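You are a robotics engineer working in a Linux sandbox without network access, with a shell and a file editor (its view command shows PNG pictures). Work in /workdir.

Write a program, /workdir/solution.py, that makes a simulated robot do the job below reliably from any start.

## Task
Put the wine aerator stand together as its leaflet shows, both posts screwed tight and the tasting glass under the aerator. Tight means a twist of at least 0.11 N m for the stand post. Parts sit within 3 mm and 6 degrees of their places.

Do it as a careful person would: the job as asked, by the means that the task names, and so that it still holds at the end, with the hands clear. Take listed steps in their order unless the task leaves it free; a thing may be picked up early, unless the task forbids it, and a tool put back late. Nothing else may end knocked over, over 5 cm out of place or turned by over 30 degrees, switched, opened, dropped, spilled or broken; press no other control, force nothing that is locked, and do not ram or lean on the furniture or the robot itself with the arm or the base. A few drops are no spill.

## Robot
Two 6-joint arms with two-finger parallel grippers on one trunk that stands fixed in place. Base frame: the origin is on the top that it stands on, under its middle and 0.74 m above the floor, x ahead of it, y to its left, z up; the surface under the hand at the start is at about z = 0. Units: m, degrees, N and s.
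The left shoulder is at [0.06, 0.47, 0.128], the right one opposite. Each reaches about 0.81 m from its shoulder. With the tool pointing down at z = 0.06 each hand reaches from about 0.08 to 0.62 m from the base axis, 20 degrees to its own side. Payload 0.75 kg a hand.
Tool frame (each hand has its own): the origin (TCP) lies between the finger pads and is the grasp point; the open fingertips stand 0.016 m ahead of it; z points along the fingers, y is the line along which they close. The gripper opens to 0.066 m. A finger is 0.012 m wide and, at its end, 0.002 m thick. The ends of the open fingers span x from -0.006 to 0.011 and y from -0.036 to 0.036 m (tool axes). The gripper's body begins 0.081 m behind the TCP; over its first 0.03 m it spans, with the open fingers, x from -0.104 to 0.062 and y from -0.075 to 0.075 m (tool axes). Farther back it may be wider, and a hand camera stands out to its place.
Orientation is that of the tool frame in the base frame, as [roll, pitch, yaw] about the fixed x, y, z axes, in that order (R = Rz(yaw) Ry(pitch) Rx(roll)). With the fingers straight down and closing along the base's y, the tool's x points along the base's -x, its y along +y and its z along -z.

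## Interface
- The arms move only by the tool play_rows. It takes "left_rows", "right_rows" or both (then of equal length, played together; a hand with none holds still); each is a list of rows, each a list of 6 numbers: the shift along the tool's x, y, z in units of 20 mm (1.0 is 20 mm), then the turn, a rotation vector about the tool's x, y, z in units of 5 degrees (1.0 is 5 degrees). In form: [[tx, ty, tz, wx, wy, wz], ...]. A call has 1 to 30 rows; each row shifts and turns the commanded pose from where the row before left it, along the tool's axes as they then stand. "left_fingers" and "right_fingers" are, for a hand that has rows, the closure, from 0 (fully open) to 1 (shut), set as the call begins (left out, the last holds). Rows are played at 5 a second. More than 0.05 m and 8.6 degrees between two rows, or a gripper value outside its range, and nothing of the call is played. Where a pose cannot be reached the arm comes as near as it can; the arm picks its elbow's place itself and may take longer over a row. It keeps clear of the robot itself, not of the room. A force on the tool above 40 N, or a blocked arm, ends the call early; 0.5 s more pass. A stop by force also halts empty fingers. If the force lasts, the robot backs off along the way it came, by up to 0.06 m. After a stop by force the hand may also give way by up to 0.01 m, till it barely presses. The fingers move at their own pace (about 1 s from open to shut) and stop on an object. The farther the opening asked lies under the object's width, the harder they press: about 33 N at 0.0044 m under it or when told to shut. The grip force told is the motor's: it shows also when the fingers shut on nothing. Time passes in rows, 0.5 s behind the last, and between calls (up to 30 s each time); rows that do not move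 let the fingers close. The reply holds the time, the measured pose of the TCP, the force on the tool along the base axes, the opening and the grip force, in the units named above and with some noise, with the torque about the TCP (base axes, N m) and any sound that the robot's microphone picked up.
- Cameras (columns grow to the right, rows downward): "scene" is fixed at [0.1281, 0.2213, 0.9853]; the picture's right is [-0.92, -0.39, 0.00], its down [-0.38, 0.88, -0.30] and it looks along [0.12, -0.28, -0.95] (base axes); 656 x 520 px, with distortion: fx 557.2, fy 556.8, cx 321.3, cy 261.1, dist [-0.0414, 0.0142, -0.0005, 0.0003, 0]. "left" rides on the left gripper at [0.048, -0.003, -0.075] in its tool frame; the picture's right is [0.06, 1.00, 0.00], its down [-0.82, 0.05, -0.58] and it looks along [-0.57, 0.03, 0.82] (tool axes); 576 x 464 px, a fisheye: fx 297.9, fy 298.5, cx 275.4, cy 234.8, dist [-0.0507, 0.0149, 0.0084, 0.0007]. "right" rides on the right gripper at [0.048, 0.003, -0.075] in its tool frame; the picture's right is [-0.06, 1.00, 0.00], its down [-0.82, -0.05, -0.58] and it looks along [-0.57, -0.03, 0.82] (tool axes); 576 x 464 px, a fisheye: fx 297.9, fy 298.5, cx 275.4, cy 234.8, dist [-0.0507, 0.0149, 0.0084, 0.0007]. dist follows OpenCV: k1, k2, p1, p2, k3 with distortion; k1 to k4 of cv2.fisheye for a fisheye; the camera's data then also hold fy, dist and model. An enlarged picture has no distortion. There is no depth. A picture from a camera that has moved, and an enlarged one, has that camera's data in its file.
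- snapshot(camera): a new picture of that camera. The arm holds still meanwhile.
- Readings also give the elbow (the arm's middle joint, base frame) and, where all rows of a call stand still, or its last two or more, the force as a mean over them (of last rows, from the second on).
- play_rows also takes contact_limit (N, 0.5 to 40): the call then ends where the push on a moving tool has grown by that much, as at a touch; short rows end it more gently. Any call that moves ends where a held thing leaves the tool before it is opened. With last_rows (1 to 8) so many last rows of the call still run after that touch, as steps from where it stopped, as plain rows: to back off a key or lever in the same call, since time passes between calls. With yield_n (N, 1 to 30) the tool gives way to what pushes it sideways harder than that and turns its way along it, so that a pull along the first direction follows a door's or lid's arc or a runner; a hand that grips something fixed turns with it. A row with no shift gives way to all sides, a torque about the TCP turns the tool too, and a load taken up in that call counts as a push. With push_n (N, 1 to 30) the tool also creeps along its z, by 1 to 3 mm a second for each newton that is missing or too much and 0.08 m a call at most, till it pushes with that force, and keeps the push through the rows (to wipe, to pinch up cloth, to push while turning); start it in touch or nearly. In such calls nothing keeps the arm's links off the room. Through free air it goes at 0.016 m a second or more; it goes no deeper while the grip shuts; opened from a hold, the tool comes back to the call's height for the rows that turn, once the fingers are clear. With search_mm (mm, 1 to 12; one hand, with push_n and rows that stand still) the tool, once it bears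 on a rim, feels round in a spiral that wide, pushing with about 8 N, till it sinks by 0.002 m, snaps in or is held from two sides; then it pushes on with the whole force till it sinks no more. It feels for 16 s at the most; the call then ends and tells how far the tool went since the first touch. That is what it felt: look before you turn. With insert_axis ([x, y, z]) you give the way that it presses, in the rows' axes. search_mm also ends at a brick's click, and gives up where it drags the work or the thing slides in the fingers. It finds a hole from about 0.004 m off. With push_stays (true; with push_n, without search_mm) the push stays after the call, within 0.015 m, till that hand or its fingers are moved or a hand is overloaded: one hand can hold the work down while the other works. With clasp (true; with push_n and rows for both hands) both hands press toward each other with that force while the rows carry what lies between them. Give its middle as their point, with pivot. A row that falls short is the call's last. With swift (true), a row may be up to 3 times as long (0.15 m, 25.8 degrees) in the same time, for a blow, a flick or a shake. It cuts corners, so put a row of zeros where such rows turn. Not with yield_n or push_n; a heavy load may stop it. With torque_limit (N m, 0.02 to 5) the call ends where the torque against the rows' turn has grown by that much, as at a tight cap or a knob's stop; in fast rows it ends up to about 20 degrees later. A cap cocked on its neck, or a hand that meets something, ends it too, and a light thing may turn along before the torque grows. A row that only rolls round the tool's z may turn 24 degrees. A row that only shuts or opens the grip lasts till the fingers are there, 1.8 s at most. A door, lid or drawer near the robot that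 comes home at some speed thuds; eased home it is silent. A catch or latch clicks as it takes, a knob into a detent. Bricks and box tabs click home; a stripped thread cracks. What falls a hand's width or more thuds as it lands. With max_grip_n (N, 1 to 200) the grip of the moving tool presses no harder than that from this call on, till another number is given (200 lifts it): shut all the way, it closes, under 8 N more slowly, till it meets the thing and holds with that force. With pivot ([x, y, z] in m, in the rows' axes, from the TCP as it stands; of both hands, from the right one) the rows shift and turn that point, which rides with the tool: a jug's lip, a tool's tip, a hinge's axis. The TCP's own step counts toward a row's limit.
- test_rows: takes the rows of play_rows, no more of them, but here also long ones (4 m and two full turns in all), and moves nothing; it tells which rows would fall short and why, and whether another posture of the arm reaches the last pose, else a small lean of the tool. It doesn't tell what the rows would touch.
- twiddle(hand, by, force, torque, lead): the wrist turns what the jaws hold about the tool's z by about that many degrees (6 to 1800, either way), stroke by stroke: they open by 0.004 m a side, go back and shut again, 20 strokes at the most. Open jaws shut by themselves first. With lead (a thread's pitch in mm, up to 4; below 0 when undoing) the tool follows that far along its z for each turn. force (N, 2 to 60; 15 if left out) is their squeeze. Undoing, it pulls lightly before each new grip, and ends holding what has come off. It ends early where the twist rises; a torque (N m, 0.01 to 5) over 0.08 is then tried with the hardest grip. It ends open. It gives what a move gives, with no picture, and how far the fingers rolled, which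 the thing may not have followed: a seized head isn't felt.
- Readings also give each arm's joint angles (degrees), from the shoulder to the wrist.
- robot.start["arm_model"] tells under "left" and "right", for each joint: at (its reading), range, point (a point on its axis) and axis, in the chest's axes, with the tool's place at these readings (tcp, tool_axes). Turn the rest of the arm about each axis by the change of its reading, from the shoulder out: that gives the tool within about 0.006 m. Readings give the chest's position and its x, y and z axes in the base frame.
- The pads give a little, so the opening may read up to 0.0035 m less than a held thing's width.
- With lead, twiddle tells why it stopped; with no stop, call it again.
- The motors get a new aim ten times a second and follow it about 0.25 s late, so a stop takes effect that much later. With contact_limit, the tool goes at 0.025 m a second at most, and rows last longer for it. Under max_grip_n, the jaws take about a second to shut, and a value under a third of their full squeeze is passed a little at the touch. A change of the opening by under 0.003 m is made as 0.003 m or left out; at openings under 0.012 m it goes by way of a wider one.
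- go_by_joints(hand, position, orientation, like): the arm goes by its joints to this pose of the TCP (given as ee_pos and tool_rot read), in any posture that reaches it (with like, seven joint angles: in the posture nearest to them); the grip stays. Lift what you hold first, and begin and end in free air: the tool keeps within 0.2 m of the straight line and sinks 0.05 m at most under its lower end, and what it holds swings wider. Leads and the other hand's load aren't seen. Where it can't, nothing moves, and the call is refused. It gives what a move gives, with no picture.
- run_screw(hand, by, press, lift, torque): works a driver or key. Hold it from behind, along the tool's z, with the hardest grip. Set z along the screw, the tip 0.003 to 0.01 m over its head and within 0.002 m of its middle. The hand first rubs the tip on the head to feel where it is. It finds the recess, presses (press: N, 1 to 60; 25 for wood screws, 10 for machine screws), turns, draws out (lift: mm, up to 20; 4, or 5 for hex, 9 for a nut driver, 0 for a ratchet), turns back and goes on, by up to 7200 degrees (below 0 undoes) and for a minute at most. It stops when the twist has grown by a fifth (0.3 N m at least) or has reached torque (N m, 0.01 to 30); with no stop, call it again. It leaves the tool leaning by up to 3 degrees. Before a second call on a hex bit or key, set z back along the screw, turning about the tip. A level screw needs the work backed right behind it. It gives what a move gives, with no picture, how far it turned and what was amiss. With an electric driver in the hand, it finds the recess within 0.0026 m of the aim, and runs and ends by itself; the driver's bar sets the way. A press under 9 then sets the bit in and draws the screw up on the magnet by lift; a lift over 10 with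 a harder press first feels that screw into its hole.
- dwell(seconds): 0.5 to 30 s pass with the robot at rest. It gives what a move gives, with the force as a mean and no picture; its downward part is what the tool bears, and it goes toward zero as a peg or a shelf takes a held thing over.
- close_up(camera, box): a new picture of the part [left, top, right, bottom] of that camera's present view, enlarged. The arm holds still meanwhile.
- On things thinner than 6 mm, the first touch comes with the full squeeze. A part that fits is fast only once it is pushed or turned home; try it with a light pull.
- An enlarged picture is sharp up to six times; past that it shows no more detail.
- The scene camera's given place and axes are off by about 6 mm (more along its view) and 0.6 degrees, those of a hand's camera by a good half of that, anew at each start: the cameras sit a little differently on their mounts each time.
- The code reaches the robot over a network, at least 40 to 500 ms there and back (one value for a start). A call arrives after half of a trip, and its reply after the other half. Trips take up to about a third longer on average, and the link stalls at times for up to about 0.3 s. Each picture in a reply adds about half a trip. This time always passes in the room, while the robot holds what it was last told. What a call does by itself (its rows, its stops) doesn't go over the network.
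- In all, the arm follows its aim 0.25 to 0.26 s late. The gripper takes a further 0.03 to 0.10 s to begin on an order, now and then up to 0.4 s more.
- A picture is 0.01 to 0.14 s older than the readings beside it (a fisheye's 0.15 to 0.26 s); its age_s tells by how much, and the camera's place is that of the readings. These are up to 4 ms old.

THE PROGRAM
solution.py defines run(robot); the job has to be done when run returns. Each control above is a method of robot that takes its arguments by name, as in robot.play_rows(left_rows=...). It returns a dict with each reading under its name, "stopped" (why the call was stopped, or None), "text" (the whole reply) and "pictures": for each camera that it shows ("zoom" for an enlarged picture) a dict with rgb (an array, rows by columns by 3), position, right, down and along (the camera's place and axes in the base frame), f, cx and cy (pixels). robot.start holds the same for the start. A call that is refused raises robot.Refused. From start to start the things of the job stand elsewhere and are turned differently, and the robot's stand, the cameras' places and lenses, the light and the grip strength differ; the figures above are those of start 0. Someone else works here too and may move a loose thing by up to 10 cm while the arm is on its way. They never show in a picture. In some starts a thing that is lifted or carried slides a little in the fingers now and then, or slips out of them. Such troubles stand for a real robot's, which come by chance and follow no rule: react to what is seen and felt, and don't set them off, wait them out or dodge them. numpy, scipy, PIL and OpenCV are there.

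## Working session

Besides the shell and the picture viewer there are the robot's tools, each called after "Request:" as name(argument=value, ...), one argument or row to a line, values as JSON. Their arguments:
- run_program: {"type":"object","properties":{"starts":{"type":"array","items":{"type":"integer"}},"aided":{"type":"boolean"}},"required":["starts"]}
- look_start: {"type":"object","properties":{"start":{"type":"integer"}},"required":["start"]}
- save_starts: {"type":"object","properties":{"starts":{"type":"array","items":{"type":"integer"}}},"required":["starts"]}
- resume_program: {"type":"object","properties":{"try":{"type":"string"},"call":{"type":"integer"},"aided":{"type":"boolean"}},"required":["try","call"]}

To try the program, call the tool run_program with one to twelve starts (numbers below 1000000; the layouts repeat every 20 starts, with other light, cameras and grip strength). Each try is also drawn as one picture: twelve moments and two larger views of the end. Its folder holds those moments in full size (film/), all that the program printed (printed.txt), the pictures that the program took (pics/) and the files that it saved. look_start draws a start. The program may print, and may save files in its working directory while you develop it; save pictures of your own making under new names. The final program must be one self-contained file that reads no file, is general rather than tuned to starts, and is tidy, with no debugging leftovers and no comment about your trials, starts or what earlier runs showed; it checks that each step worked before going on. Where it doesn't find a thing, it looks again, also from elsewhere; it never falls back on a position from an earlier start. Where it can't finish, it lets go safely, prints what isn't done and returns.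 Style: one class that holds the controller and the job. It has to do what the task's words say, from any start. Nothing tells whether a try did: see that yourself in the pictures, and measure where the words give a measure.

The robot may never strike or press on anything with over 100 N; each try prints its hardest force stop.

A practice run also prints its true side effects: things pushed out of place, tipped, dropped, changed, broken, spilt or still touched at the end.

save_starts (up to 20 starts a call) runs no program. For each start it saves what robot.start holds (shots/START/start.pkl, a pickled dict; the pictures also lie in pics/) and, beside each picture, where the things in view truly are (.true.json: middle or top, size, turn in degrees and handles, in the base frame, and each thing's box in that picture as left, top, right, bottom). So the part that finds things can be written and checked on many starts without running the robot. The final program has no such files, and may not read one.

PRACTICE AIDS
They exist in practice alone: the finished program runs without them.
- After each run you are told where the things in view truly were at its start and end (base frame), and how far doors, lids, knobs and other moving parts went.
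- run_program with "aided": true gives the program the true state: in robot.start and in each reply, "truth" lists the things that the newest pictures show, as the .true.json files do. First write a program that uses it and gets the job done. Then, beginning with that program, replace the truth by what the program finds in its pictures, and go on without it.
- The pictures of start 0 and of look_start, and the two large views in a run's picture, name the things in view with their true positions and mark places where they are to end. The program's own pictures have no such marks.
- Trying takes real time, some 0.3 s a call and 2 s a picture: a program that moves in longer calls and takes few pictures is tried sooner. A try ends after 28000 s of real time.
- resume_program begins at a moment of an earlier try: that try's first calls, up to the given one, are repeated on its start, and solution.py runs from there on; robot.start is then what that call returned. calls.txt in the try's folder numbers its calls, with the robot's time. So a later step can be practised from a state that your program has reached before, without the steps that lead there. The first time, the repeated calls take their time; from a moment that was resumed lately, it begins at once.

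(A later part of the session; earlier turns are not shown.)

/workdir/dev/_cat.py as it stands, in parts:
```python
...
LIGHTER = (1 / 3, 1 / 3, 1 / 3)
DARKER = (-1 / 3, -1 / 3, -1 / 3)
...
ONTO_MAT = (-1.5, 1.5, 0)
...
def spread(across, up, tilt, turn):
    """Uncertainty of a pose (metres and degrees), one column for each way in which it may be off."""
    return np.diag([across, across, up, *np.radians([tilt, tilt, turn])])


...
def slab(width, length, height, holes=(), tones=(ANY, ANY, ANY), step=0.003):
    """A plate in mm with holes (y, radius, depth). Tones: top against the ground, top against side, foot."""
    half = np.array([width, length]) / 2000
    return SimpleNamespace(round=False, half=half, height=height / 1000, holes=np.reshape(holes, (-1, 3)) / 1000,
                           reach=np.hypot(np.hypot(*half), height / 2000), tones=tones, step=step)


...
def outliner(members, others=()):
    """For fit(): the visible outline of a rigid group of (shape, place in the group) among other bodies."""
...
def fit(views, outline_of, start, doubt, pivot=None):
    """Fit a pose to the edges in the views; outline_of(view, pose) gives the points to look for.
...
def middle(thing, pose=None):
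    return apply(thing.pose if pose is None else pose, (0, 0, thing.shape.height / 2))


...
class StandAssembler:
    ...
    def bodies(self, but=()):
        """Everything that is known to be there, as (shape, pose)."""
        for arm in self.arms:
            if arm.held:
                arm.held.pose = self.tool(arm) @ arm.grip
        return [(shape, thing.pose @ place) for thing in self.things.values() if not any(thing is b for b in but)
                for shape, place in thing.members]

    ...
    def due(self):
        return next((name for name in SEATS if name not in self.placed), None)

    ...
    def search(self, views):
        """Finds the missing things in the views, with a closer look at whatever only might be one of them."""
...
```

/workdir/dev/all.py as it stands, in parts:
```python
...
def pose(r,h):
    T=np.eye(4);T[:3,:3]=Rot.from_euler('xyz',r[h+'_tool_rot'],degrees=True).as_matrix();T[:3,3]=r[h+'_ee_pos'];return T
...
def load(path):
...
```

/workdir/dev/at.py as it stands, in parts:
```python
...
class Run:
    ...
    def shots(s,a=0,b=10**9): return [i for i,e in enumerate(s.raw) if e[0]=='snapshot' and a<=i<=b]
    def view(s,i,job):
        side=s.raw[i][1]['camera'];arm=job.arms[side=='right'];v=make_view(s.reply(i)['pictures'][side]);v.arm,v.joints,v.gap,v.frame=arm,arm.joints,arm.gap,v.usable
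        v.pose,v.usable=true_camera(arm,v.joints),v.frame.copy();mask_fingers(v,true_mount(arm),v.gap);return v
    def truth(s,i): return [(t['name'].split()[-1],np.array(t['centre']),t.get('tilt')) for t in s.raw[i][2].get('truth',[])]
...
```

```bash
cd /workdir && cat src/50_finding.py && cat dev/show.py dev/tries.py dev/drag.py dev/ed.py dev/at.py dev/t17.py
```

```text
# ---------------------------------------------------------------- finding things

def find_board(view):
    """The work board's pose from an overview: the rectangle with most green inside its border and least outside."""
    smooth = cv2.GaussianBlur(view.rgb, (0, 0), 1.5)
    redness = np.log((smooth[..., 0] + 8) / (smooth[..., 1] + 8))
    lit = smooth[..., 1] > 40
    green = np.clip((np.percentile(redness[lit], 3) + 0.12 - redness) / 0.04, 0, 1) * lit
    shape = SHAPES["board"]
    border = slab_outline(shape, np.array([0, 0, 1.0]))[::2]
    shifts = np.mgrid[0.15:0.55:0.008, -0.2:0.2:0.008, 0:1].reshape(3, -1).T
    best = (-1, None)
    for angle in np.radians(np.arange(-12, 13, 2)):
        inner, outer = (sample(green, project(view, shifts[:, None] + apply(spun(angle), border[:, 0] + k * border[:, 2])))
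                        for k in (-0.01, 0.01))
        score = (inner - outer).mean(1)
        if score.max() > best[0]:
            best = score.max(), frame(shifts[score.argmax()]) @ spun(angle)
    return fit([view], outliner([(shape, np.eye(4))]), best[1], spread(0.005, 0, 0, 1))


def ground_height(floors, points):
    """The height of the table, or of the uppermost of the plates that lie on it, under each point."""
    heights = np.zeros(points.shape[:-1])
    for floor in floors:
        over = np.all(np.abs(apply(inverse(floor.pose), points)[..., :2]) < floor.shape.half, -1)
        heights[over] = floor.pose[2, 3] + floor.shape.height
    return heights


def grounded(shape, pose, floors):
    """The pose raised or lowered until the shape touches the ground."""
    points = apply(pose, surface_points(shape))
    return raised(pose, np.max(ground_height(floors, points) - points[:, 2]))


def corners_in(view, points):
    return np.int32(np.clip(project(view, points), -5000, 5000))


def patch_mask(view, pose, low, high):
    """Marks the pixels that show a level rectangle."""
    corners = [(low[0], low[1], 0), (high[0], low[1], 0), (high[0], high[1], 0), (low[0], high[1], 0)]
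    border = apply(pose, np.vstack([np.linspace(a, b, 40) for a, b in zip(corners, corners[1:] + corners[:1])]))
    return cv2.fillPoly(np.zeros(view.usable.shape, np.uint8), [corners_in(view, border)], 1)


def strangeness(shades, colours):
    """How many standard deviations each pixel's shade is away from what most of the colours are like."""
    def squared(values):
        return np.sum((values - mean) @ np.linalg.inv(scatter) * (values - mean), -1)

    mean, scatter = np.median(colours, 0), np.eye(3) * 0.03 ** 2 + 0.3 ** 2
    for _ in range(4):
        typical = colours[squared(colours) <= np.percentile(squared(colours), 72)]
        mean, scatter = typical.mean(0), 1.8 * np.cov(typical.T) + np.eye(3) * 0.008 ** 2 + 0.07 ** 2
    return np.sqrt(squared(shades))


def clues(view, floors, ground, unexplained):
    """For each pixel, from 0 to 1: how little it looks like the ground behind it, and how red it is."""
    shades = np.log(cv2.GaussianBlur(view.rgb, (0, 0), 1.0) + 10)
    levels, rim, brush = np.zeros(view.usable.shape), np.zeros(view.usable.shape, bool), np.ones((5, 5))
    for floor in floors:
        top, foot = (patch_mask(view, raised(floor.pose, z), -floor.shape.half, floor.shape.half)
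                     for z in (floor.shape.height, 0))
        levels[top > 0] = floor.pose[2, 3] + floor.shape.height
        rim |= cv2.dilate(top | foot, brush) > cv2.erode(top, brush)
    pixels, strange = project(view, ground), np.full(levels.shape, 99.0)
    for level in np.unique(ground[..., 2]):
        colours = sample(shades, pixels[(ground[..., 2] == level) & (sample(unexplained, pixels) > 0.99)])
        if len(colours) > 100:
            strange[levels == level] = strangeness(shades[levels == level], colours)
    odd, red = ~rim * (strange - 2) / 2.5, (shades[..., 0] - shades[..., 1] - 0.45) / 0.2
    return np.float32(np.clip(np.dstack([odd, red]), 0, 1))


def vote(views, floors, bodies):
    """For each cell of the work area, layer by layer above the ground, how much of each clue the views see there.

    What shows one of the known bodies, or lies beyond the work area, has no say.
    """
    ground = WORK_AREA + ground_height(floors, WORK_AREA)[..., None] * (0, 0, 1)
    cells = ground + np.arange(0.5, 30)[:, None, None, None] * (0, 0, CELL)
    known = [apply(pose, surface_points(shape)) for shape, pose in bodies
             if shape.reach < 0.35 and shape is not SHAPES["base"]]
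    filled, weights = 0, 0.3
    for view in views:
        unexplained = view.usable * patch_mask(view, np.eye(4), (-0.01, -0.55), (floors[0].pose[0, 3] + 0.175, 0.55))
        for points in known:
            ahead = points[unit(apply(inverse(view.pose), points))[:, 2] > 0.3]
            if len(ahead):
                cv2.fillConvexPoly(unexplained, cv2.convexHull(corners_in(view, ahead)), 0)
        unexplained, pixels = cv2.erode(unexplained, np.ones((5, 5))), project(view, cells)
        weight = sample(unexplained, pixels) * 0.06 / np.sum((cells - view.pose[:3, 3]) ** 2, -1).clip(0.02, 0.2)
        filled = filled + weight[..., None] * sample(clues(view, floors, ground, unexplained), pixels)
        weights = weights + weight
    return np.float32(filled / weights[..., None])


def overlap(points, bodies):
    """The greatest share of the points that lies within one of the bodies."""
    shares = [distance_to(shape, apply(inverse(pose), points)) <= 0 if shape.round
              else is_solid(shape, apply(inverse(pose), points)) for shape, pose in bodies]
    return np.mean(shares, 1).max()


def guesses(shape, tilt, perch, filled, floors, bodies, count):
    """Poses with this tilt and height over the ground at which the shape covers much that is filled, and no body."""
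    surface = surface_points(shape)
    probes = np.random.default_rng(0).uniform(-0.02, 0.02, (6000, 3)) + np.resize(surface, (6000, 3))
    distances = distance_to(shape, probes)
    inside = probes[distances <= 0 if shape.round else is_solid(shape, probes)][:120]
    around = probes[(distances > 0.003) & (distances < 0.018)][:200]
    pad = int(shape.reach / CELL) + 6
    windows = sliding_window_view(np.pad(filled, ((0, 0), (pad, pad), (pad, pad))), filled.shape[1:], (1, 2))
    found = []
    for heading in [0] if shape.round and tilt % 180 == 0 else range(0, 360 if tilt else 180, 15):
        turn = spun(np.radians(heading)) @ frame(rotvec=(0, np.radians(tilt), 0)) @ frame((0, 0, -shape.height / 2))
        turn = raised(turn, perch - apply(turn, surface)[:, 2].min())
        means = []
        for points in apply(turn, inside), apply(turn, around):
            x, y, z = np.int32(np.floor(points / CELL + (pad + 0.5, pad + 0.5, 0))).T
            keep = (z >= 0) & (z < len(filled))
            means.append(windows[z[keep], x[keep], y[keep]].mean(0))
        score = means[0] - 0.7 * means[1]
        peaks = (score == cv2.dilate(score, np.ones((9, 9)))) & (score > 0.02)
        found += [(value, frame(place) @ turn) for value, place in zip(score[peaks], WORK_AREA[peaks])]
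    chosen = []
    for _, pose in sorted(found, key=lambda item: -item[0])[:300]:
        pose = raised(grounded(shape, pose, floors), perch)
        if all(mismatch(shape, pose, other) > 0.4 * shape.reach for other in chosen) \
                and overlap(apply(pose, inside), bodies) < 0.12:
            chosen.append(pose)
            if len(chosen) == count:
                break
    return chosen


def mismatch(shape, pose, other):
    """How far the ends of a shape lie apart in two poses."""
    if shape.round:
        ends = np.array([(0, 0, 0), (0, 0, max(shape.height, shape.radius))])
        return np.linalg.norm(apply(pose, ends) - apply(other, ends), axis=1).max()
    ends = np.array([(0, side * shape.half[1], shape.height / 2) for side in (1, -1)])
    return min(np.linalg.norm(apply(pose, ends) - apply(other, order), axis=1).max() for order in (ends, ends[::-1]))


def middle(thing, pose=None):
    return apply(thing.pose if pose is None else pose, (0, 0, thing.shape.height / 2))


def nearest(views, point, count):
    """The views that show a point from closest by."""
    return sorted(views, key=lambda view: np.linalg.norm(view.pose[:3, 3] - point)
                  - sample(view.usable, project(view, point[None]))[0])[:count]


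def is_plumb(pose):
    return abs(pose[2, 2]) > 0.997


def levelled(pose, pivot):
    """The pose turned about a pivot until its z axis is plumb."""
    axis = pose[:3, 2]
    turn = np.cross(axis, (0, 0, np.sign(axis[2])))
    return displaced(pose, np.r_[0, 0, 0, unit(turn) * np.arcsin(np.linalg.norm(turn))], pivot)
import sys,re
"""show.py run [from] [to] [-a]: compact debug log"""
a=[x for x in sys.argv[1:] if x!='-a'];lo=int(a[1]) if len(a)>1 else 0;hi=int(a[2]) if len(a)>2 else 10**9
for l in open(f'/workdir/runs/{a[0]}/debug.txt'):
    m=re.match(r'\[(\d+)\]',l)
    if m: n=int(m[1])
    if lo<=n<=hi and('-a' in sys.argv or re.search('PLAN|TROUBLE|wide|DONE',l)): print(re.sub(r'\s+',' ',l))
import sys,re,glob
"""attempt counts per placement"""
for run in sys.argv[1:]:
    out=[];prev=''
    for l in open(f'/workdir/runs/{run}/debug.txt'):
        w=l.split()
        if w[1]=='PLAN': out.append([w[2][:3]+re.search(r' ([LR]) ',l)[1],0,int(w[0][1:-1]),0])
        if w[1]=='lower' and prev!='lower' and out: out[-1][1]+=1
        if w[1]=='stroke': out[-1][3]+=1
        if w[0][0]=='[' and w[0][-1]==']': prev=w[1]
    print(run,' '.join(f'{a}:{b}'+(f's{s}' if s else '') for a,b,c,s in out))
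from at import *
for run in sys.argv[1:]:
    R=Run(run);last=None;out=[]
    for i in R.shots():
        b=[t for t in R.raw[i][2]['truth'] if 'base' in t['name']]
        if b:
            p=np.r_[np.array(b[0]['centre'][:2])*1e3,b[0]['yaw']]
            if last is not None and (np.abs(p-last[1])>2.5).any(): out.append(f'{last[0]}-{i} {(R.job(i).due() or "end")[:6]} {(p-last[1]).astype(int)}')
            last=i,p
    print(run,*out,sep=' | ')
"""from ed import rep; rep(file_prefix, old, new)"""
import glob
def rep(prefix,a,b,n=1):
    f=glob.glob(f'/workdir/src/{prefix}*.py')[0];s=open(f).read()
    assert s.count(a)==n,(s.count(a),a)
    open(f,'w').write(s.replace(a,b))
def swap(prefix,start,end,new):
    """replace from start up to (not including) end"""
    f=glob.glob(f'/workdir/src/{prefix}*.py')[0];s=open(f).read()
    assert s.count(start)==1,(s.count(start),start)
    a=s.index(start);b=s.index(end,a+1) if end else len(s)
    open(f,'w').write(s[:a]+new+s[b:])
"""helpers to rebuild a job and its views at a logged call"""
from lib import *
exec(open('/workdir/dev/logged.py').read())
class Run:
    def __init__(s,run):
        s.raw=[];s.states={}
        with open(f'/workdir/runs/{run}/log.pkl','rb') as f:
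            while True:
                try: s.raw.append(pickle.load(f))
                except EOFError: break
        with open(f'/workdir/runs/{run}/states.pkl','rb') as f:
            while True:
                try: n,st=pickle.load(f);s.states[n]=st
                except EOFError: break
    def reply(s,i):
        r=dict(s.raw[i][2]);r['pictures']={c:dict(p,rgb=cv2.imdecode(p['rgb'],1)) for c,p in r['pictures'].items()};return r
    def job(s,i):
        """state after call i was processed"""
        return restore(StandAssembler(SimpleNamespace(start=s.reply(0))),pickle.loads(pickle.dumps(s.states[min(i,max(s.states))])))
    def shots(s,a=0,b=10**9): return [i for i,e in enumerate(s.raw) if e[0]=='snapshot' and a<=i<=b]
    def view(s,i,job):
        side=s.raw[i][1]['camera'];arm=job.arms[side=='right'];v=make_view(s.reply(i)['pictures'][side]);v.arm,v.joints,v.gap,v.frame=arm,arm.joints,arm.gap,v.usable
        v.pose,v.usable=true_camera(arm,v.joints),v.frame.copy();mask_fingers(v,true_mount(arm),v.gap);return v
    def truth(s,i): return [(t['name'].split()[-1],np.array(t['centre']),t.get('tilt')) for t in s.raw[i][2].get('truth',[])]
    def draw(s,i,sc=1.5,crop=None,only=None):
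        job=s.job(i);v=s.view(i,job);job.bodies()
        return overlay(v,[(outliner(t.members,job.bodies(but=[t])),t.pose) for n,t in job.things.items() if not only or n in only],sc,crop)
if __name__=='__main__':
    R=Run(sys.argv[1]);ims=[]
    for n in map(int,sys.argv[2:]):
        i=R.shots(0,n)[-1];ims.append(R.draw(i,1.3));print(i,[(k,c,t) for k,c,t in R.truth(i) if k in('post','base')])
    montage(ims,'/workdir/v/a.png',2,1)
"""re-run locate+track_stand on logged looks; base/post relation against truth"""
from at import *
def redo(R,i):
    job=R.job(i-1);v=R.view(i,job);arm=v.arm;job.say=lambda *a:None
    return job,job.locate(v),arm
if __name__=='__main__':
  E=[]
  for run in sys.argv[1:]:
    R=Run(run);out=[]
    for i in R.shots(40,700):
        st=R.states.get(i)
        if not st or 'base' not in st['things']: continue
        h=[a['held'] for a in st['arms'] if a['held']]
        if not h or 'post' not in h[0] or not any(a['held'] for a in R.states[i-1]['arms']): continue
        job,v,arm=redo(R,i)
        if np.linalg.norm(job.tool(arm)[:2,3]-job.seat(h[0])[:2,3])>.05: continue
        job.track_held(arm,v)
        base=job.things['base'];firm=job.firm_parts()
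        mem=[(sh,inverse(base.pose)@t.pose@pl) for t in firm for sh,pl in t.members]
        f=fit([v],outliner(mem,job.bodies(but=firm)),base.pose,spread(.0015,0,0,.9))
        tr=R.truth(i);tb=[c for k,c,t in tr if k=='base'][0];m=middle(arm.held);tp=min((c for k,c,t in tr if k=='post'),key=lambda c:np.linalg.norm(c-m))
        e=((f.pose[:3,3]-m)-(tb-tp))[:2]*1e3;E.append(e)
        out.append(f'{i}:{f.score:.2f}/{f.count} {e[0]:.1f},{e[1]:.1f}')
    print(run,*out,sep=' | ')
  print(np.mean(E,0),np.sqrt(np.mean(np.square(E),0)))
```

```bash
cd /workdir/dev && python3 tries.py ../runs/022_start* 2>&1 | head -120
```

```text
../runs/022_start10 firL:1s4 secL:1s4 disL:1 glaR:1 briR:1 aerR:1 strR:1
../runs/022_start13 firL:1s4 secL:1s4 disL:7 glaL:1 briR:0 briR:1 aerR:1 strR:0 strL:0 strR:1
../runs/022_start14 firL:2s4 secL:2s4 disL:1 glaL:1 briR:1 aerR:1 strL:1
../runs/022_start15 firL:2s4 secL:1s4 disL:4 glaL:0 glaL:1 briR:3 aerR:1 strR:1
../runs/022_start17 firL:1s4 secL:1s4 disL:1 glaL:1 briR:1 aerR:1 strR:1
../runs/022_start18 firL:1s4 secL:2s4 disL:1 glaL:1 glaR:1 briR:3 aerR:1 strR:1
../runs/022_start2 firL:1s4 secL:1s6 disR:1 glaL:2 glaL:1 briR:1 aerR:1 strR:1
../runs/022_start4 firL:1s4 secL:1s4 disR:1 disR:1 glaL:2 briR:1 aerR:1 strR:1
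../runs/022_start5 firL:2s4 secL:1s4 disL:1 glaL:1 briR:1 aerR:1 strR:1
../runs/022_start6 firL:1s4 secL:1s4 disR:1 glaR:1 briR:1 aerR:1 strR:1
../runs/022_start7 firL:1s4 secL:1s4 disL:1 glaL:1 briR:1 aerR:1 strR:1
../runs/022_start9 firL:1s4 secL:1s4 disR:1 disR:1 glaL:1 briR:1 aerR:1 strR:1
```

```bash
cd /workdir/dev && for r in 022_start2 022_start18; do echo == $r; python3 show.py $r | cut -c1-150; done; echo; grep -n "SEAT dish" ../runs/022_start*/debug.txt | sed 's/  */ /g' | cut -c9-140
```

```text
== 022_start2
[39] PLAN first post L 20.0 1.57 True 
[175] PLAN second post L 0.0 1.5 True 
[338] PLAN dish R 0.0 2.17 True 
[386] PLAN glass L 0.0 1.71 True 
[456] PLAN glass L 0.0 1.9 True 
[489] PLAN bridge R 10.0 1.55 True 
[531] PLAN aerator R 20.0 1.64 True 
[575] PLAN strainer R 20.0 2.32 True 
== 022_start18
[39] PLAN first post L 20.0 1.57 True 
[176] PLAN second post L 0.0 1.5 True 
[313] PLAN dish L 0.0 2.17 True 
[359] PLAN glass L 0.0 1.75 True 
[400] PLAN glass R 0.0 1.91 True 
[440] PLAN bridge R 10.0 1.61 True 
[508] PLAN aerator R 20.0 1.67 True 
[554] PLAN strainer R 20.0 2.37 True 

022_start10/debug.txt:111:[305] SEAT dish [-81.8 171.32 -11.43] 0.0 -2.76
022_start10/debug.txt:134:[339] SEAT dish [ 0.12 -0.12 -0.1 ] 0.81 129.99
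022_start10/debug.txt:137:[344] SEAT dish [ 0.23 -0.06 -0.76] 0.24 129.99
022_start10/debug.txt:270:[524] SEAT dish [ 0.08 0.05 -1.15] 0.46 129.99
022_start13/debug.txt:98:[291] SEAT dish [-137.56 133.89 -11. ] 0.0 -0.43
022_start13/debug.txt:122:[323] SEAT dish [ 0.18 -1.29 1.4 ] 4.1 -25.08
022_start13/debug.txt:141:[342] SEAT dish [2.35 0.49 4. ] 0.25 -24.47
022_start13/debug.txt:161:[362] SEAT dish [0.52 0.27 4.15] 0.24 -25.44
022_start13/debug.txt:172:[373] SEAT dish [0.49 0.05 4.19] 0.23 -25.6
022_start13/debug.txt:183:[384] SEAT dish [ 1.3 -0.07 4.23] 0.33 -25.58
022_start13/debug.txt:207:[408] SEAT dish [0.73 3.41 3.54] 4.33 -27.37
022_start13/debug.txt:220:[421] SEAT dish [ 0. -0.67 -0.82] 0.21 -25.18
022_start13/debug.txt:223:[426] SEAT dish [-0.14 -0.34 -0.78] 0.17 -25.19
022_start13/debug.txt:378:[756] SEAT dish [-0.03 -0.57 -1.1 ] 0.0986 -25.19
022_start14/debug.txt:149:[348] SEAT dish [-122.93 42.22 -11.61] 0.0 -0.17
022_start14/debug.txt:168:[374] SEAT dish [-0.46 -0.27 -0.8 ] 0.38 14.87
022_start14/debug.txt:171:[379] SEAT dish [-0.46 -0.27 -0.87] 0.57 14.87
022_start14/debug.txt:305:[568] SEAT dish [-0.41 -0.53 -1.12] 0.91 14.87
022_start15/debug.txt:127:[322] SEAT dish [-105.75 -37.56 -11.5 ] 0.0 3.27
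022_start15/debug.txt:150:[355] SEAT dish [ 0.64 -0.97 1.53] 4.14 24.86
022_start15/debug.txt:174:[379] SEAT dish [1.77 2.62 3.61] 0.18 23.44
022_start15/debug.txt:190:[395] SEAT dish [3.39 1.4 3.75] 0.47 23.72
022_start15/debug.txt:212:[417] SEAT dish [-0.35 0.91 -0.94] 0.62 23.77
022_start15/debug.txt:215:[422] SEAT dish [-0.33 1.02 -1.04] 0.63 23.89
022_start15/debug.txt:225:[469] SEAT dish [-0.32 0.49 -1.34] 0.63 23.89
022_start15/debug.txt:392:[685] SEAT dish [-0.28 0.55 -1.27] 0.26 23.89
022_start17/debug.txt:114:[317] SEAT dish [-138.38 -61.19 -11.11] 0.0 1.11
022_start17/debug.txt:145:[359] SEAT dish [-0.13 0.67 -0.66] 0.14 24.81
022_start17/debug.txt:148:[364] SEAT dish [-0.07 0.56 -0.91] 0.31 24.84
022_start17/debug.txt:292:[558] SEAT dish [ 0.06 0.22 -1.07] 0.27 24.84
022_start18/debug.txt:111:[313] SEAT dish [-142.44 248.5 -12.13] 0.0 1.64
022_start18/debug.txt:140:[354] SEAT dish [-0.3 0.86 -0.96] 0.3 -0.0686
022_start18/debug.txt:143:[359] SEAT dish [-0.13 0.55 -0.98] 0.37 -0.0576
022_start18/debug.txt:322:[601] SEAT dish [ 0.44 0.47 -1.28] 0.39 -0.0577
022_start2/debug.txt:113:[338] SEAT dish [-141.63 78.42 -11.55] 0.0 -2.77
022_start2/debug.txt:145:[381] SEAT dish [-0.85 -0.28 -0.71] 0.31 -35.01
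022_start2/debug.txt:148:[386] SEAT dish [-0.84 -0.32 -0.77] 0.17 -35.03
022_start2/debug.txt:327:[629] SEAT dish [-0.36 0.33 -1.4 ] 0.56 -35.03
022_start4/debug.txt:98:[308] SEAT dish [-128.22 237.55 -11.66] 0.0 -2.99
022_start4/debug.txt:110:[344] SEAT dish [107.39 -58.3 -11.5 ] 0.0 -12.94
022_start4/debug.txt:111:[344] SEAT dish [107.39 -58.3 -11.5 ] 0.0 -12.94
022_start4/debug.txt:143:[386] SEAT dish [ 0.48 0.11 -0.61] 0.17 0.0757
022_start4/debug.txt:146:[391] SEAT dish [-0.02 0.18 -0.88] 0.0714 0.0305
022_start4/debug.txt:286:[581] SEAT dish [ 0.16 0.34 -1.25] 0.34 0.0299
022_start5/debug.txt:129:[337] SEAT dish [-136.92 228.39 -11.69] 0.0 1.41
022_start5/debug.txt:161:[378] SEAT dish [ 0.32 0.01 -0.74] 0.0572 5.09
022_start5/debug.txt:164:[383] SEAT dish [ 0.25 -0.07 -0.97] 0.21 5.08
022_start5/debug.txt:296:[565] SEAT dish [ 0.31 -0.32 -1.38] 0.29 5.08
022_start6/debug.txt:103:[309] SEAT dish [-108.34 -75.12 -11.62] 0.0 -1.12
022_start6/debug.txt:135:[355] SEAT dish [ 0.45 -0.27 -0.8 ] 0.24 -4.75
022_start6/debug.txt:138:[360] SEAT dish [ 0.45 -0.39 -0.89] 0.35 -4.75
022_start6/debug.txt:271:[538] SEAT dish [ 0.74 -0.15 -1.38] 0.6 -4.75
022_start7/debug.txt:105:[312] SEAT dish [-50.68 169.77 -11.41] 0.0 -0.51
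022_start7/debug.txt:137:[358] SEAT dish [ 0.55 0.16 -0.71] 0.21 -85.07
022_start7/debug.txt:140:[363] SEAT dish [ 0.53 0.14 -0.83] 0.52 -85.06
022_start7/debug.txt:276:[547] SEAT dish [ 0.38 -0.2 -1.13] 0.57 -85.06
022_start9/debug.txt:105:[353] SEAT dish [-145.87 -46.08 -12.28] 19.67 107.47
022_start9/debug.txt:112:[370] SEAT dish [-149.01 -47.32 19.44] 18.61 108.0
022_start9/debug.txt:119:[395] SEAT dish [113.71 -44.64 -11.38] 0.0 64.59
022_start9/debug.txt:138:[432] SEAT dish [ 0.72 -0.05 -0.72] 0.0817 69.72
022_start9/debug.txt:141:[437] SEAT dish [ 0.69 -0.09 -0.89] 0.0945 69.68
022_start9/debug.txt:277:[627] SEAT dish [ 0.3 0.22 -1.34] 0.46 69.68
```

```bash
cd /workdir/dev && grep -n "SEAT glass" ../runs/022_start*/debug.txt | sed 's/  */ /g' | cut -c9-140
```

```text
022_start10/debug.txt:138:[344] SEAT glass [-124.31 15.51 -14.44] 0.0 -2.75
022_start10/debug.txt:161:[381] SEAT glass [ 1.07 -0.14 -0.55] 0.0808 -9.87
022_start10/debug.txt:164:[386] SEAT glass [ 0.66 -1.1 -0.95] 0.68 -9.87
022_start10/debug.txt:272:[524] SEAT glass [ 0.02 -0.51 0.17] 0.57 -9.88
022_start13/debug.txt:224:[426] SEAT glass [-22.9 164.53 -14.91] 0.0 -5.4
022_start13/debug.txt:243:[464] SEAT glass [-1. -0.04 -0.63] 0.29 -19.88
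022_start13/debug.txt:246:[469] SEAT glass [-1.02 0.21 -1.04] 0.47 -19.9
022_start13/debug.txt:257:[524] SEAT glass [-1.01 0.56 -0.19] 0.47 -19.9
022_start13/debug.txt:380:[756] SEAT glass [-1.8 0.6 0.22] 0.91 -19.9
022_start14/debug.txt:172:[379] SEAT glass [-112.39 160.3 -14.11] 0.0 -0.13
022_start14/debug.txt:202:[422] SEAT glass [-0.86 0.41 -0.34] 0.41 0.17
022_start14/debug.txt:205:[427] SEAT glass [-0.63 0.63 -0.63] 0.35 0.16
022_start14/debug.txt:307:[568] SEAT glass [-1.1 0.2 0.15] 0.53 0.16
022_start15/debug.txt:216:[422] SEAT glass [-96.83 310.2 -13.23] 0.0 -1.59
022_start15/debug.txt:227:[469] SEAT glass [-45.98 306.5 -13.74] 0.0 -1.61
022_start15/debug.txt:246:[497] SEAT glass [-0.05 -0.17 -0.55] 0.23 -79.97
022_start15/debug.txt:249:[502] SEAT glass [ 0.08 0.69 -1.09] 0.57 -79.97
022_start15/debug.txt:394:[685] SEAT glass [-0.51 1.82 -0.04] 1.64 -79.97
022_start17/debug.txt:149:[364] SEAT glass [-90.75 280.73 -13.48] 0.0 1.08
022_start17/debug.txt:180:[410] SEAT glass [ 0.17 -1.39 -0.49] 0.14 -10.02
022_start17/debug.txt:183:[415] SEAT glass [ 0.47 -0.69 -0.98] 0.42 -10.02
022_start17/debug.txt:294:[558] SEAT glass [ 0.02 -1.39 -0.02] 0.25 -10.02
022_start18/debug.txt:144:[359] SEAT glass [-41.36 168.17 -14.78] 0.0 1.7
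022_start18/debug.txt:170:[395] SEAT glass [ 0.67 0.04 -0.5 ] 0.0875 -20.03
022_start18/debug.txt:173:[400] SEAT glass [ 0.2 2.08 -0.92] 0.88 -20.02
022_start18/debug.txt:174:[400] SEAT glass [ 0.2 2.08 -0.92] 0.88 -20.02
022_start18/debug.txt:193:[435] SEAT glass [-0.12 -1.09 -0.23] 0.76 -80.17
022_start18/debug.txt:196:[440] SEAT glass [ 0.33 -1.7 -0.72] 1.09 -80.17
022_start18/debug.txt:324:[601] SEAT glass [-0.67 -1.5 -0. ] 1.33 -80.17
022_start2/debug.txt:149:[386] SEAT glass [-129.88 231.97 -14.21] 0.0 -2.88
022_start2/debug.txt:179:[430] SEAT glass [-0.24 -2.05 -0.56] 0.35 -45.01
022_start2/debug.txt:200:[451] SEAT glass [ 0.5 -0.61 -0.29] 0.49 -44.66
022_start2/debug.txt:203:[456] SEAT glass [ 0.51 2.1 -1.15] 0.59 -44.69
022_start2/debug.txt:204:[456] SEAT glass [ 0.51 2.1 -1.15] 0.59 -44.69
022_start2/debug.txt:222:[484] SEAT glass [-1.28 -1.14 -0.5 ] 0.22 14.69
022_start2/debug.txt:225:[489] SEAT glass [-1.66 -0.66 -0.87] 0.69 14.67
022_start2/debug.txt:329:[629] SEAT glass [-1.54 0.14 -0.02] 1.35 14.67
022_start4/debug.txt:147:[391] SEAT glass [-84.87 140.54 -14.52] 0.0 -2.96
022_start4/debug.txt:166:[425] SEAT glass [ 2.52 -0.82 0.77] 0.15 154.89
022_start4/debug.txt:178:[437] SEAT glass [ 1.48 -1.04 0.73] 0.13 154.76
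022_start4/debug.txt:181:[442] SEAT glass [ 0.94 -1.14 0.62] 0.55 154.66
022_start4/debug.txt:288:[581] SEAT glass [ 0.43 -1.05 0.01] 0.82 154.66
022_start5/debug.txt:165:[383] SEAT glass [-43.71 176.45 -14.87] 0.0 1.43
022_start5/debug.txt:193:[428] SEAT glass [ 0.98 -0.43 -0.39] 0.33 -14.87
022_start5/debug.txt:196:[433] SEAT glass [ 1.16 0.26 -0.93] 0.47 -14.87
022_start5/debug.txt:298:[565] SEAT glass [0.47 1.11 0.02] 0.98 -14.87
022_start6/debug.txt:139:[360] SEAT glass [-101.8 71.2 -14.45] 0.0 -1.15
022_start6/debug.txt:162:[396] SEAT glass [-0.18 0.1 -0.64] 0.18 -0.0569
022_start6/debug.txt:165:[401] SEAT glass [ 0.4 -1.76 -0.99] 1.05 -0.14
022_start6/debug.txt:273:[538] SEAT glass [ 0.14 -2.34 0. ] 1.02 -0.15
022_start7/debug.txt:141:[363] SEAT glass [-58.13 275.97 -14.53] 0.0 -0.48
022_start7/debug.txt:169:[402] SEAT glass [-0.42 -0.77 -0.51] 0.16 -79.99
022_start7/debug.txt:172:[407] SEAT glass [-0.53 0.88 -0.98] 0.66 -79.98
022_start7/debug.txt:278:[547] SEAT glass [-0.7 1.25 0.01] 0.96 -79.98
022_start9/debug.txt:142:[437] SEAT glass [-137.99 234.16 -13.04] 0.0 -0.25
022_start9/debug.txt:165:[473] SEAT glass [ 0.69 -1.6 -0.55] 0.13 -50.28
022_start9/debug.txt:168:[478] SEAT glass [ 0.45 0.14 -0.94] 0.62 -50.11
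022_start9/debug.txt:279:[627] SEAT glass [0.5 1.25 0.03] 1.68 -50.1
```

```bash
cd /workdir/dev && cat > t19.py <<'EOF'
"""glass offsets: estimate against truth at every look once it is near its seat"""
from at import *
for run in sys.argv[1:]:
    R=Run(run);out=[]
    for i in R.shots(300,900):
        st=R.states.get(i)
        if not st or 'base' not in st['things'] or 'glass' not in st['things']: continue
        job=R.job(i);job.bodies()
        if job.due() not in ('glass',None): continue
        g=job.things['glass'];b=job.things['base']
        e=(middle(g)-b.pose[:3,3])*1e3
        if np.hypot(*e[:2])>8 or e[2]>56: continue
        tr=R.truth(i);tb=[c for k,c,t in tr if k=='base'];tg=[c for k,c,t in tr if k=='glass']
        if not tb or not tg: continue
        t=(tg[0]-tb[0])*1e3
        out.append(f'{i}{"h" if any(a.held for a in job.arms) else ""} est {e[0]:.1f},{e[1]:.1f} true {t[0]:.1f},{t[1]:.1f}')
    print(run,*out,sep=' | ')
EOF
python3 t19.py $(cd ../runs; ls -d 022_start*)
```

```text
022_start10 | 380h est 1.0,-0.1 true 1.0,0.0 | 513 est 0.9,-0.7 true 1.0,0.0 | 516 est 0.9,-0.7 true 1.0,0.0 | 519 est 0.9,-0.7 true 1.0,0.0 | 523 est 0.4,-0.5 true 1.0,0.0
022_start13 | 463h est -0.8,-0.0 true -1.0,1.0 | 743 est -0.8,0.3 true -1.0,0.0 | 747 est -0.8,0.3 true -1.0,0.0 | 751 est -0.8,0.3 true -1.0,0.0 | 755 est -1.3,0.3 true -1.0,0.0
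022_start14 | 421h est -0.6,0.4 true 0.0,1.0 | 557 est -0.4,0.6 true 0.0,1.0 | 560 est -0.4,0.6 true 0.0,1.0 | 563 est -0.4,0.6 true 0.0,1.0 | 567 est -0.8,0.3 true 0.0,1.0
022_start15 | 496h est 0.0,-0.0 true 0.0,0.0 | 673 est 0.1,0.3 true 1.0,0.0 | 677 est 0.1,0.3 true 1.0,0.0 | 680 est 0.1,0.3 true 1.0,0.0 | 684 est -0.1,0.9 true 1.0,0.0
022_start17 | 409h est 0.2,-1.3 true 1.0,-1.0 | 547 est 0.4,-1.0 true 1.0,-1.0 | 550 est 0.4,-1.0 true 1.0,-1.0 | 553 est 0.4,-1.0 true 1.0,-1.0 | 557 est 0.1,-1.3 true 1.0,-1.0
022_start18 | 394h est 0.6,0.1 true 1.0,0.0 | 399 est 0.4,1.5 true 1.0,1.0 | 406 est 0.1,1.9 true 1.0,1.0 | 434h est 0.1,-0.7 true 1.0,0.0 | 590 est 0.4,-1.0 true 1.0,0.0 | 593 est 0.4,-1.0 true 1.0,0.0 | 596 est 0.4,-1.0 true 1.0,0.0 | 600 est -0.1,-1.0 true 1.0,0.0
022_start2 | 429h est -0.2,-1.9 true 0.0,0.0 | 450h est 0.4,-0.3 true 1.0,1.0 | 455 est 0.7,1.9 true 1.0,1.0 | 459 est 0.7,1.9 true 1.0,1.0 | 483h est -1.1,-1.2 true -1.0,-1.0 | 617 est -1.2,-0.9 true -1.0,-1.0 | 621 est -1.2,-0.9 true -1.0,-1.0 | 624 est -1.2,-0.9 true -1.0,-1.0 | 628 est -1.3,-0.7 true -1.0,-1.0
022_start4 | 424h est 2.6,-0.6 true 3.0,0.0 | 436h est 1.6,-1.0 true 2.0,0.0 | 570 est 1.4,-1.1 true 2.0,0.0 | 573 est 1.4,-1.1 true 2.0,0.0 | 576 est 1.4,-1.1 true 2.0,0.0 | 580 est 0.9,-0.8 true 2.0,0.0
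022_start5 | 427h est 0.9,-0.3 true 0.0,0.0 | 553 est 1.1,-0.1 true 2.0,-1.0 | 556 est 1.1,-0.1 true 2.0,-1.0 | 560 est 1.1,-0.1 true 2.0,-1.0 | 564 est 0.6,0.5 true 2.0,-1.0
022_start6 | 395h est -0.1,0.1 true 0.0,0.0 | 527 est 0.1,-1.2 true 0.0,-1.0 | 530 est 0.1,-1.2 true 0.0,-1.0 | 533 est 0.1,-1.2 true 0.0,-1.0 | 537 est -0.0,-1.7 true 0.0,-1.0
022_start7 | 401h est -0.4,-0.7 true 0.0,0.0 | 535 est -0.6,0.5 true 0.0,1.0 | 539 est -0.6,0.5 true 0.0,1.0 | 542 est -0.6,0.5 true 0.0,1.0 | 546 est -0.6,0.7 true 0.0,1.0
022_start9 | 472h est 0.7,-1.5 true 0.0,0.0 | 615 est 0.6,-0.2 true 1.0,-1.0 | 619 est 0.6,-0.2 true 1.0,-1.0 | 622 est 0.6,-0.2 true 1.0,-1.0 | 626 est 0.7,0.2 true 1.0,-1.0
```

```bash
cd /workdir/dev && python3 show.py 022_start15 322 422 -a | cut -c1-170
```

```text
[322] SEAT second post [ 0.04 -0.12 0.59] 0.0613 0.0 
[322] SEAT dish [-105.75 -37.56 -11.5 ] 0.0 3.27 
[322] PLAN dish L 0.0 2.17 True 
[327] track dish 0.62 166 [-0.58 0.63 0.35 0. 0. 0. ] 
[331] at grasp [-0.41 0.06 -0.19 -0.15 -0.01 -0.05] 
[332] gap 0.0569 
[335] held 0.58 143 0.58 143 [-0.25 -0.09 -0.38 0.22 -0.14 0. ] [-0.23 -0.09 -0.41 0.21 -0.1 0. ] 
[339] stand 0.49 305 [ 0. -0.01 0. -0. 0. 0.02] 
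[339] held 0.59 141 0.59 141 [-0.03 0.06 0.01 0.02 0.06 -0. ] [-0.03 0.06 0.01 0.02 0.06 -0. ] 
[342] stand 0.48 292 [ 0.01 0.02 0. 0. -0. -0.04] 
[342] held 0.63 141 0.63 141 [ 0.07 -0.03 -0.1 0.08 0.12 0. ] [ 0.08 -0.03 -0.11 0.08 0.13 0. ] 
[343] line [-0.42 -0.5 14.81] 
[344] line [-0.52 -0.14 10.91] 
[345] line [-0.69 0.48 7.91] 
[346] line [-0.69 1.61 3.66] 
[347] line [-0.06 0.44 11.16] 
[348] line [ 0.77 -0.49 14.98] 
[349] line [-0.43 -0.29 11.79] 
[350] line [ 0.12 -0.23 4.33] 
[351] lower 1.9 [ 0.44 -1. 2.89] 
[352] lower -0.6 [ 0.15 -0.68 1.49] 
[353] lower -3.0 [ 0.19 -0.61 1.08] 
[355] stand 0.44 245 [-0.03 -0.05 0. -0. 0. 0.08] 
[355] held 0.66 141 0.66 141 [-0.53 -0. -0.23 0.04 -3.71 -0. ] [-0.61 -0.01 -0.15 0.06 -3.99 0. ] 
[355] SEAT dish [ 0.64 -0.97 1.53] 4.14 24.86 
[358] stand 0.5 278 [ 0. 0.02 0. 0. -0. -0.02] 
[358] held 0.66 141 0.66 141 [-0.07 -0. 0.08 0.04 -0.26 0. ] [-0.09 -0. 0.09 0.05 -0.29 0. ] 
[359] line [ 0.09 1.54 12.98] 
[360] line [ 0.37 -1.59 12.42] 
[361] line [ 0.14 -2.09 12.14] 
[362] line [ 0.11 -0.81 3.63] 
[363] line [-0.79 0.71 12.23] 
[364] line [-0.48 0.23 11.24] 
[365] line [-0.1 1.41 10.65] 
[366] line [1.15 0.19 7.49] 
[367] line [-0.35 1.04 13.31] 
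[368] line [ 0.8 -0.96 13.45] 
[369] line [ 0.56 -0.66 9.83] 
[370] line [-0.7 1.82 3.96] 
[371] line [-2.24 2.58 9.96] 
[372] line [ 0.09 -0.62 13.35] 
[373] line [ 0.61 0.28 10.04] 
[374] line [ 1.29 -1.02 7.81] 
[375] lower 5.1 [0.42 0.08 3.71] 
[376] lower 2.4 [ 0.48 -0.04 3.69] 
[377] lower -0.3 [ 0.51 -0.16 3.68] 
[379] stand 0.45 246 [-1.19 -2.85 0. -0. 0. 1.48] 
[379] held 0.62 141 0.62 141 [-0.04 0.02 0.15 0.05 0.28 0. ] [-0.05 0.02 0.16 0.05 0.28 0. ] 
[379] SEAT dish [1.77 2.62 3.61] 0.18 23.44 
[382] stand 0.53 277 [ 0. 0.03 0. 0. -0. -0.04] 
[382] held 0.63 141 0.63 141 [-0.03 0.01 0.04 0.01 -0.03 0. ] [-0.03 0.01 0.05 0.01 -0.05 0. ] 
[383] line [-0.22 0.82 14.6 ] 
[384] line [-1.14 -1.09 14.51] 
[385] line [-1.11 -2.76 9.18] 
[386] line [-2.21 -0.1 5.25] 
[387] line [ 0.37 0.78 13.14] 
[388] line [ 1.35 -0.7 13.48] 
[389] line [ 1.84 -1.7 11.95] 
[390] line [0.58 0.42 6.21] 
[391] lower 3.9 [0.8 0.33 3.81] 
[392] lower 1.6 [0.79 0.33 3.81] 
[393] lower -0.7 [0.93 0.01 3.6 ] 
[395] stand 0.34 249 [-2.42 -1.38 0. -0. 0. 1.15] 
[395] held 0.62 141 0.62 141 [-0.05 -0. -0.06 -0.03 -0.5 -0. ] [-0.07 -0. -0.04 -0.03 -0.55 -0. ] 
[395] SEAT dish [3.39 1.4 3.75] 0.47 23.72 
[398] stand 0.48 282 [-0.86 -1.12 0. -0. 0. 1.18] 
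[398] held 0.62 141 0.62 141 [ 0.05 0.02 -0.05 0.01 0.28 0. ] [ 0.06 0.02 -0.06 0.01 0.32 0. ] 
[399] line [ 0.95 2.21 12.24] 
[400] line [-0.94 -0.07 11.89] 
[401] line [-1.36 -0.67 11.91] 
[402] line [-1.07 -1.26 10.28] 
[403] line [-1.71 0.12 11.08] 
[404] line [-1.22 -1.12 10.49] 
[405] line [-1.11 -1.28 10.39] 
[406] line [ 1.67 -0.07 3.57] 
[407] line [1.03 1.39 9.45] 
[408] line [ 1.31 0.8 12.31] 
[409] line [ 1.7 0.17 10.45] 
[410] line [ 0.14 0.61 10.37] 
[411] lower 7.7 [-0.73 1.64 6.34] 
[412] lower 5.0 [-0.75 1.25 3.52] 
[413] lower 2.3 [-0.75 1.15 3.52] 
[414] lower -0.3 [-1.46 -0.97 -0.66] 
[415] lower -3.0 [-1.38 -1.08 -1.08] 
[417] stand 0.49 238 [-0.81 -1.06 0. -0. 0. 1.05] 
[417] held 0.67 141 0.67 141 [-0.04 -0.04 -0.03 0.05 -0.35 0. ] [-0.05 -0.04 -0.02 0.05 -0.37 0. ] 
[417] SEAT dish [-0.35 0.91 -0.94] 0.62 23.77 
[422] stand 0.56 341 [-0.01 -0. 0. -0. 0. 0. ] 
[422] track dish 0.7 151 [ 0.07 0.09 0.02 0.23 -0.07 0. ] 
[422] SEAT dish [-0.33 1.02 -1.04] 0.63 23.89 
[422] SEAT glass [-96.83 310.2 -13.23] 0.0 -1.59 
[422] PLAN glass L 0.0 1.71 True 
```

```bash
cd /workdir/dev && cat > t20.py <<'EOF'
import sys,re,glob,numpy as np,collections
D={'fir':13,'sec':13,'dis':4,'gla':2,'bri':12,'aer':30,'str':14}
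Z=collections.defaultdict(list);L=collections.defaultdict(list)
for f in glob.glob('/workdir/runs/022_start*/debug.txt'):
    k=0
    for l in open(f):
        w=l.split()
        if len(w)<2: continue
        if w[1]=='PLAN': p=w[2][:3];side=re.search(r' ([LR]) ',l)[1]
        if w[1]=='line':
            v=np.array(re.search(r'line \[(.*)\]',l)[1].split(),float);k+=1
            if k%4==0: Z[p+side].append(v[2]-D[p]-2);L[p+side].append(np.hypot(*v[:2]))
        else: k=0
for p in sorted(Z): print(p,len(Z[p]),'z',np.percentile(Z[p],[0,10,50,90,100]).round(1),'lat',np.percentile(L[p],[10,50,75,90]).round(1))
EOF
python3 t20.py
cat > t21.py <<'EOF'
"""base fit score for recess depths"""
from at import *
import at
for run in sys.argv[1:]:
    R=Run(run);S={}
    for i in R.shots(45,340)[::2]:
        st=R.states.get(i)
        if not st or 'base' not in st['things']: continue
        job=R.job(i)
        if 'dish' in job.placed: continue
        v=R.view(i,job);b=job.things['base']
        for d in 3,4,5,6:
          for r in 29.5,29.9,30.3,30.7:
            sh=slab(110,180,16,[(0,r,d)],(ONTO_MAT,DARKER,LIGHTER))
            def only(view,pose,sh=sh):
                o=outliner([(sh,np.eye(4))],job.bodies(but=[b]))(view,pose)
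                return o[np.hypot(o[:,0,0],o[:,0,1])<.035]
            f=fit([v],only,b.pose,spread(.001,0,0,.01))
            if f.count>40: S.setdefault((d,r),[]).append(f.score)
    print(run,{k:round(float(np.mean(x)),3) for k,x in S.items()})
EOF
OMP_NUM_THREADS=1 python3 t21.py 022_start2 022_start15 022_start7
```

```text
aerR 22 z [-4.9 -3.8 -0.8  0.1  2.1] lat [0.6 1.4 1.8 2.2]
briR 28 z [-2.4 -2.  -0.9  0.8  1.2] lat [0.5 1.  1.4 1.7]
disL 44 z [-2.6 -2.1 -0.2  2.9  4.4] lat [0.4 1.2 1.7 2.2]
disR 13 z [-2.4 -2.1  0.4  1.3  1.6] lat [0.5 1.  1.5 1.7]
firL 35 z [-4.8 -2.3 -1.   1.2  4.4] lat [0.5 1.2 2.1 2.5]
glaL 31 z [-4.3 -2.8 -0.2  1.8  3.2] lat [0.4 1.1 1.6 2.7]
glaR 5 z [-2.2 -1.8 -0.1  0.4  0.4] lat [0.7 0.8 1.7 2. ]
secL 34 z [-2.1 -1.9 -0.4  1.8  2.4] lat [0.5 1.  1.4 1.7]
strL 1 z [-2.9 -2.9 -2.9 -2.9 -2.9] lat [1.4 1.4 1.4 1.4]
strR 13 z [-3.5 -2.9 -0.7  0.8  1.1] lat [0.4 0.8 1.2 1.6]
022_start2 {(3, 29.5): 0.409, (3, 29.9): 0.437, (3, 30.3): 0.456, (3, 30.7): 0.435, (4, 29.5): 0.453, (4, 29.9): 0.475, (4, 30.3): 0.512, (4, 30.7): 0.465, (5, 29.5): 0.487, (5, 29.9): 0.526, (5, 30.3): 0.556, (5, 30.7): 0.512, (6, 29.5): 0.496, (6, 29.9): 0.548, (6, 30.3): 0.578, (6, 30.7): 0.547}
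022_start15 {(3, 29.5): 0.443, (3, 29.9): 0.461, (3, 30.3): 0.488, (3, 30.7): 0.428, (4, 29.5): 0.501, (4, 29.9): 0.499, (4, 30.3): 0.557, (4, 30.7): 0.488, (5, 29.5): 0.539, (5, 29.9): 0.537, (5, 30.3): 0.586, (5, 30.7): 0.534, (6, 29.5): 0.549, (6, 29.9): 0.572, (6, 30.3): 0.598, (6, 30.7): 0.547}
022_start7 {(3, 29.5): 0.418, (3, 29.9): 0.441, (3, 30.3): 0.465, (3, 30.7): 0.421, (4, 29.5): 0.486, (4, 29.9): 0.489, (4, 30.3): 0.531, (4, 30.7): 0.481, (5, 29.5): 0.528, (5, 29.9): 0.538, (5, 30.3): 0.567, (5, 30.7): 0.525, (6, 29.5): 0.525, (6, 29.9): 0.558, (6, 30.3): 0.569, (6, 30.7): 0.533}
```

```bash
cd /workdir/dev && sed -i 's/for d in 3,4,5,6:/for d in 4,5,5.5,6,6.5,7,8:/; s/for r in 29.5,29.9,30.3,30.7:/for r in 30.2,30.4:/' t21.py && OMP_NUM_THREADS=1 python3 t21.py 022_start2 022_start15 022_start7; python3 - <<'EOF'
import json,glob
f=sorted(glob.glob('/workdir/shots/3/*true.json')+glob.glob('/workdir/shots/3/pics/*true.json'))
for t in json.load(open(f[-1])) if isinstance(json.load(open(f[-1])),list) else json.load(open(f[-1])).values(): print(t)
EOF
```

```text
022_start2 {(4, 30.2): 0.503, (4, 30.4): 0.514, (5, 30.2): 0.54, (5, 30.4): 0.561, (5.5, 30.2): 0.553, (5.5, 30.4): 0.579, (6, 30.2): 0.565, (6, 30.4): 0.59, (6.5, 30.2): 0.576, (6.5, 30.4): 0.595, (7, 30.2): 0.582, (7, 30.4): 0.594, (8, 30.2): 0.567, (8, 30.4): 0.589}
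022_start15 {(4, 30.2): 0.549, (4, 30.4): 0.553, (5, 30.2): 0.575, (5, 30.4): 0.589, (5.5, 30.2): 0.582, (5.5, 30.4): 0.595, (6, 30.2): 0.587, (6, 30.4): 0.6, (6.5, 30.2): 0.587, (6.5, 30.4): 0.601, (7, 30.2): 0.585, (7, 30.4): 0.598, (8, 30.2): 0.576, (8, 30.4): 0.591}
022_start7 {(4, 30.2): 0.522, (4, 30.4): 0.532, (5, 30.2): 0.555, (5, 30.4): 0.571, (5.5, 30.2): 0.559, (5.5, 30.4): 0.575, (6, 30.2): 0.559, (6, 30.4): 0.573, (6.5, 30.2): 0.56, (6.5, 30.4): 0.567, (7, 30.2): 0.559, (7, 30.4): 0.563, (8, 30.2): 0.549, (8, 30.4): 0.555}
0.0
[{'name': 'steel drip dish', 'centre': [0.288, 0.186, 0.018], 'size': [0.058, 0.058, 0.016], 'yaw': 96.0, 'tilt': 0, 'foot_top_z': [0.01, 0.026], 'box': [249, 339, 264, 361]}, {'name': 'stemless tasting glass', 'centre': [0.183, 0.145, 0.046], 'size': [0.056, 0.055, 0.072], 'yaw': 70.0, 'tilt': 0, 'foot_top_z': [0.01, 0.082], 'box': [285, 332, 310, 366]}, {'name': 'oak bridge', 'centre': [0.429, -0.23, 0.026], 'size': [0.16, 0.052, 0.012], 'yaw': -90.0, 'tilt': 0, 'foot_top_z': [0.02, 0.032], 'box': [283, 219, 331, 258]}, {'name': 'wine aerator', 'centre': [0.206, -0.009, 0.053], 'size': [0.054, 0.054, 0.085], 'yaw': -123.0, 'tilt': 0, 'foot_top_z': [0.01, 0.095], 'box': [316, 286, 338, 321]}, {'name': 'sediment strainer', 'centre': [0.197, -0.265, 0.023], 'size': [0.056, 0.056, 0.026], 'yaw': -153.0, 'tilt': 0, 'foot_top_z': [0.01, 0.036], 'box': [373, 252, 394, 269]}, {'name': 'stand post', 'centre': [0.414, 0.17, 0.084], 'size': [0.022, 0.022, 0.147], 'yaw': -90.0, 'tilt': 0, 'foot_top_z': [0.01, 0.157], 'box': [206, 282, 221, 330]}, {'name': 'stand post', 'centre': [0.414, 0.255, 0.084], 'size': [0.022, 0.022, 0.147], 'yaw': -90.0, 'tilt': 0, 'foot_top_z': [0.01, 0.157], 'box': [180, 302, 198, 351]}, {'name': 'slate stand base', 'centre':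 [0.324, 0.0, 0.024], 'size': [0.18, 0.11, 0.028], 'yaw': -90.0, 'tilt': 0, 'foot_top_z': [0.01, 0.038], 'box': [260, 271, 324, 331]}, {'name': 'aerator stand work board', 'centre': [0.344, 0.0, 0.031], 'size': [0.77, 0.33, 0.062], 'yaw': -90.0, 'tilt': 0, 'foot_top_z': [0.0, 0.062], 'box': [126, 208, 410, 429]}, {'name': 'aerator stand leaflet', 'centre': [0.632, -0.084, 0.133], 'size': [0.42, 0.193, 0.265], 'yaw': -92.0, 'tilt': 0, 'foot_top_z': [0.0, 0.265], 'box': [133, 129, 292, 300]}]
```

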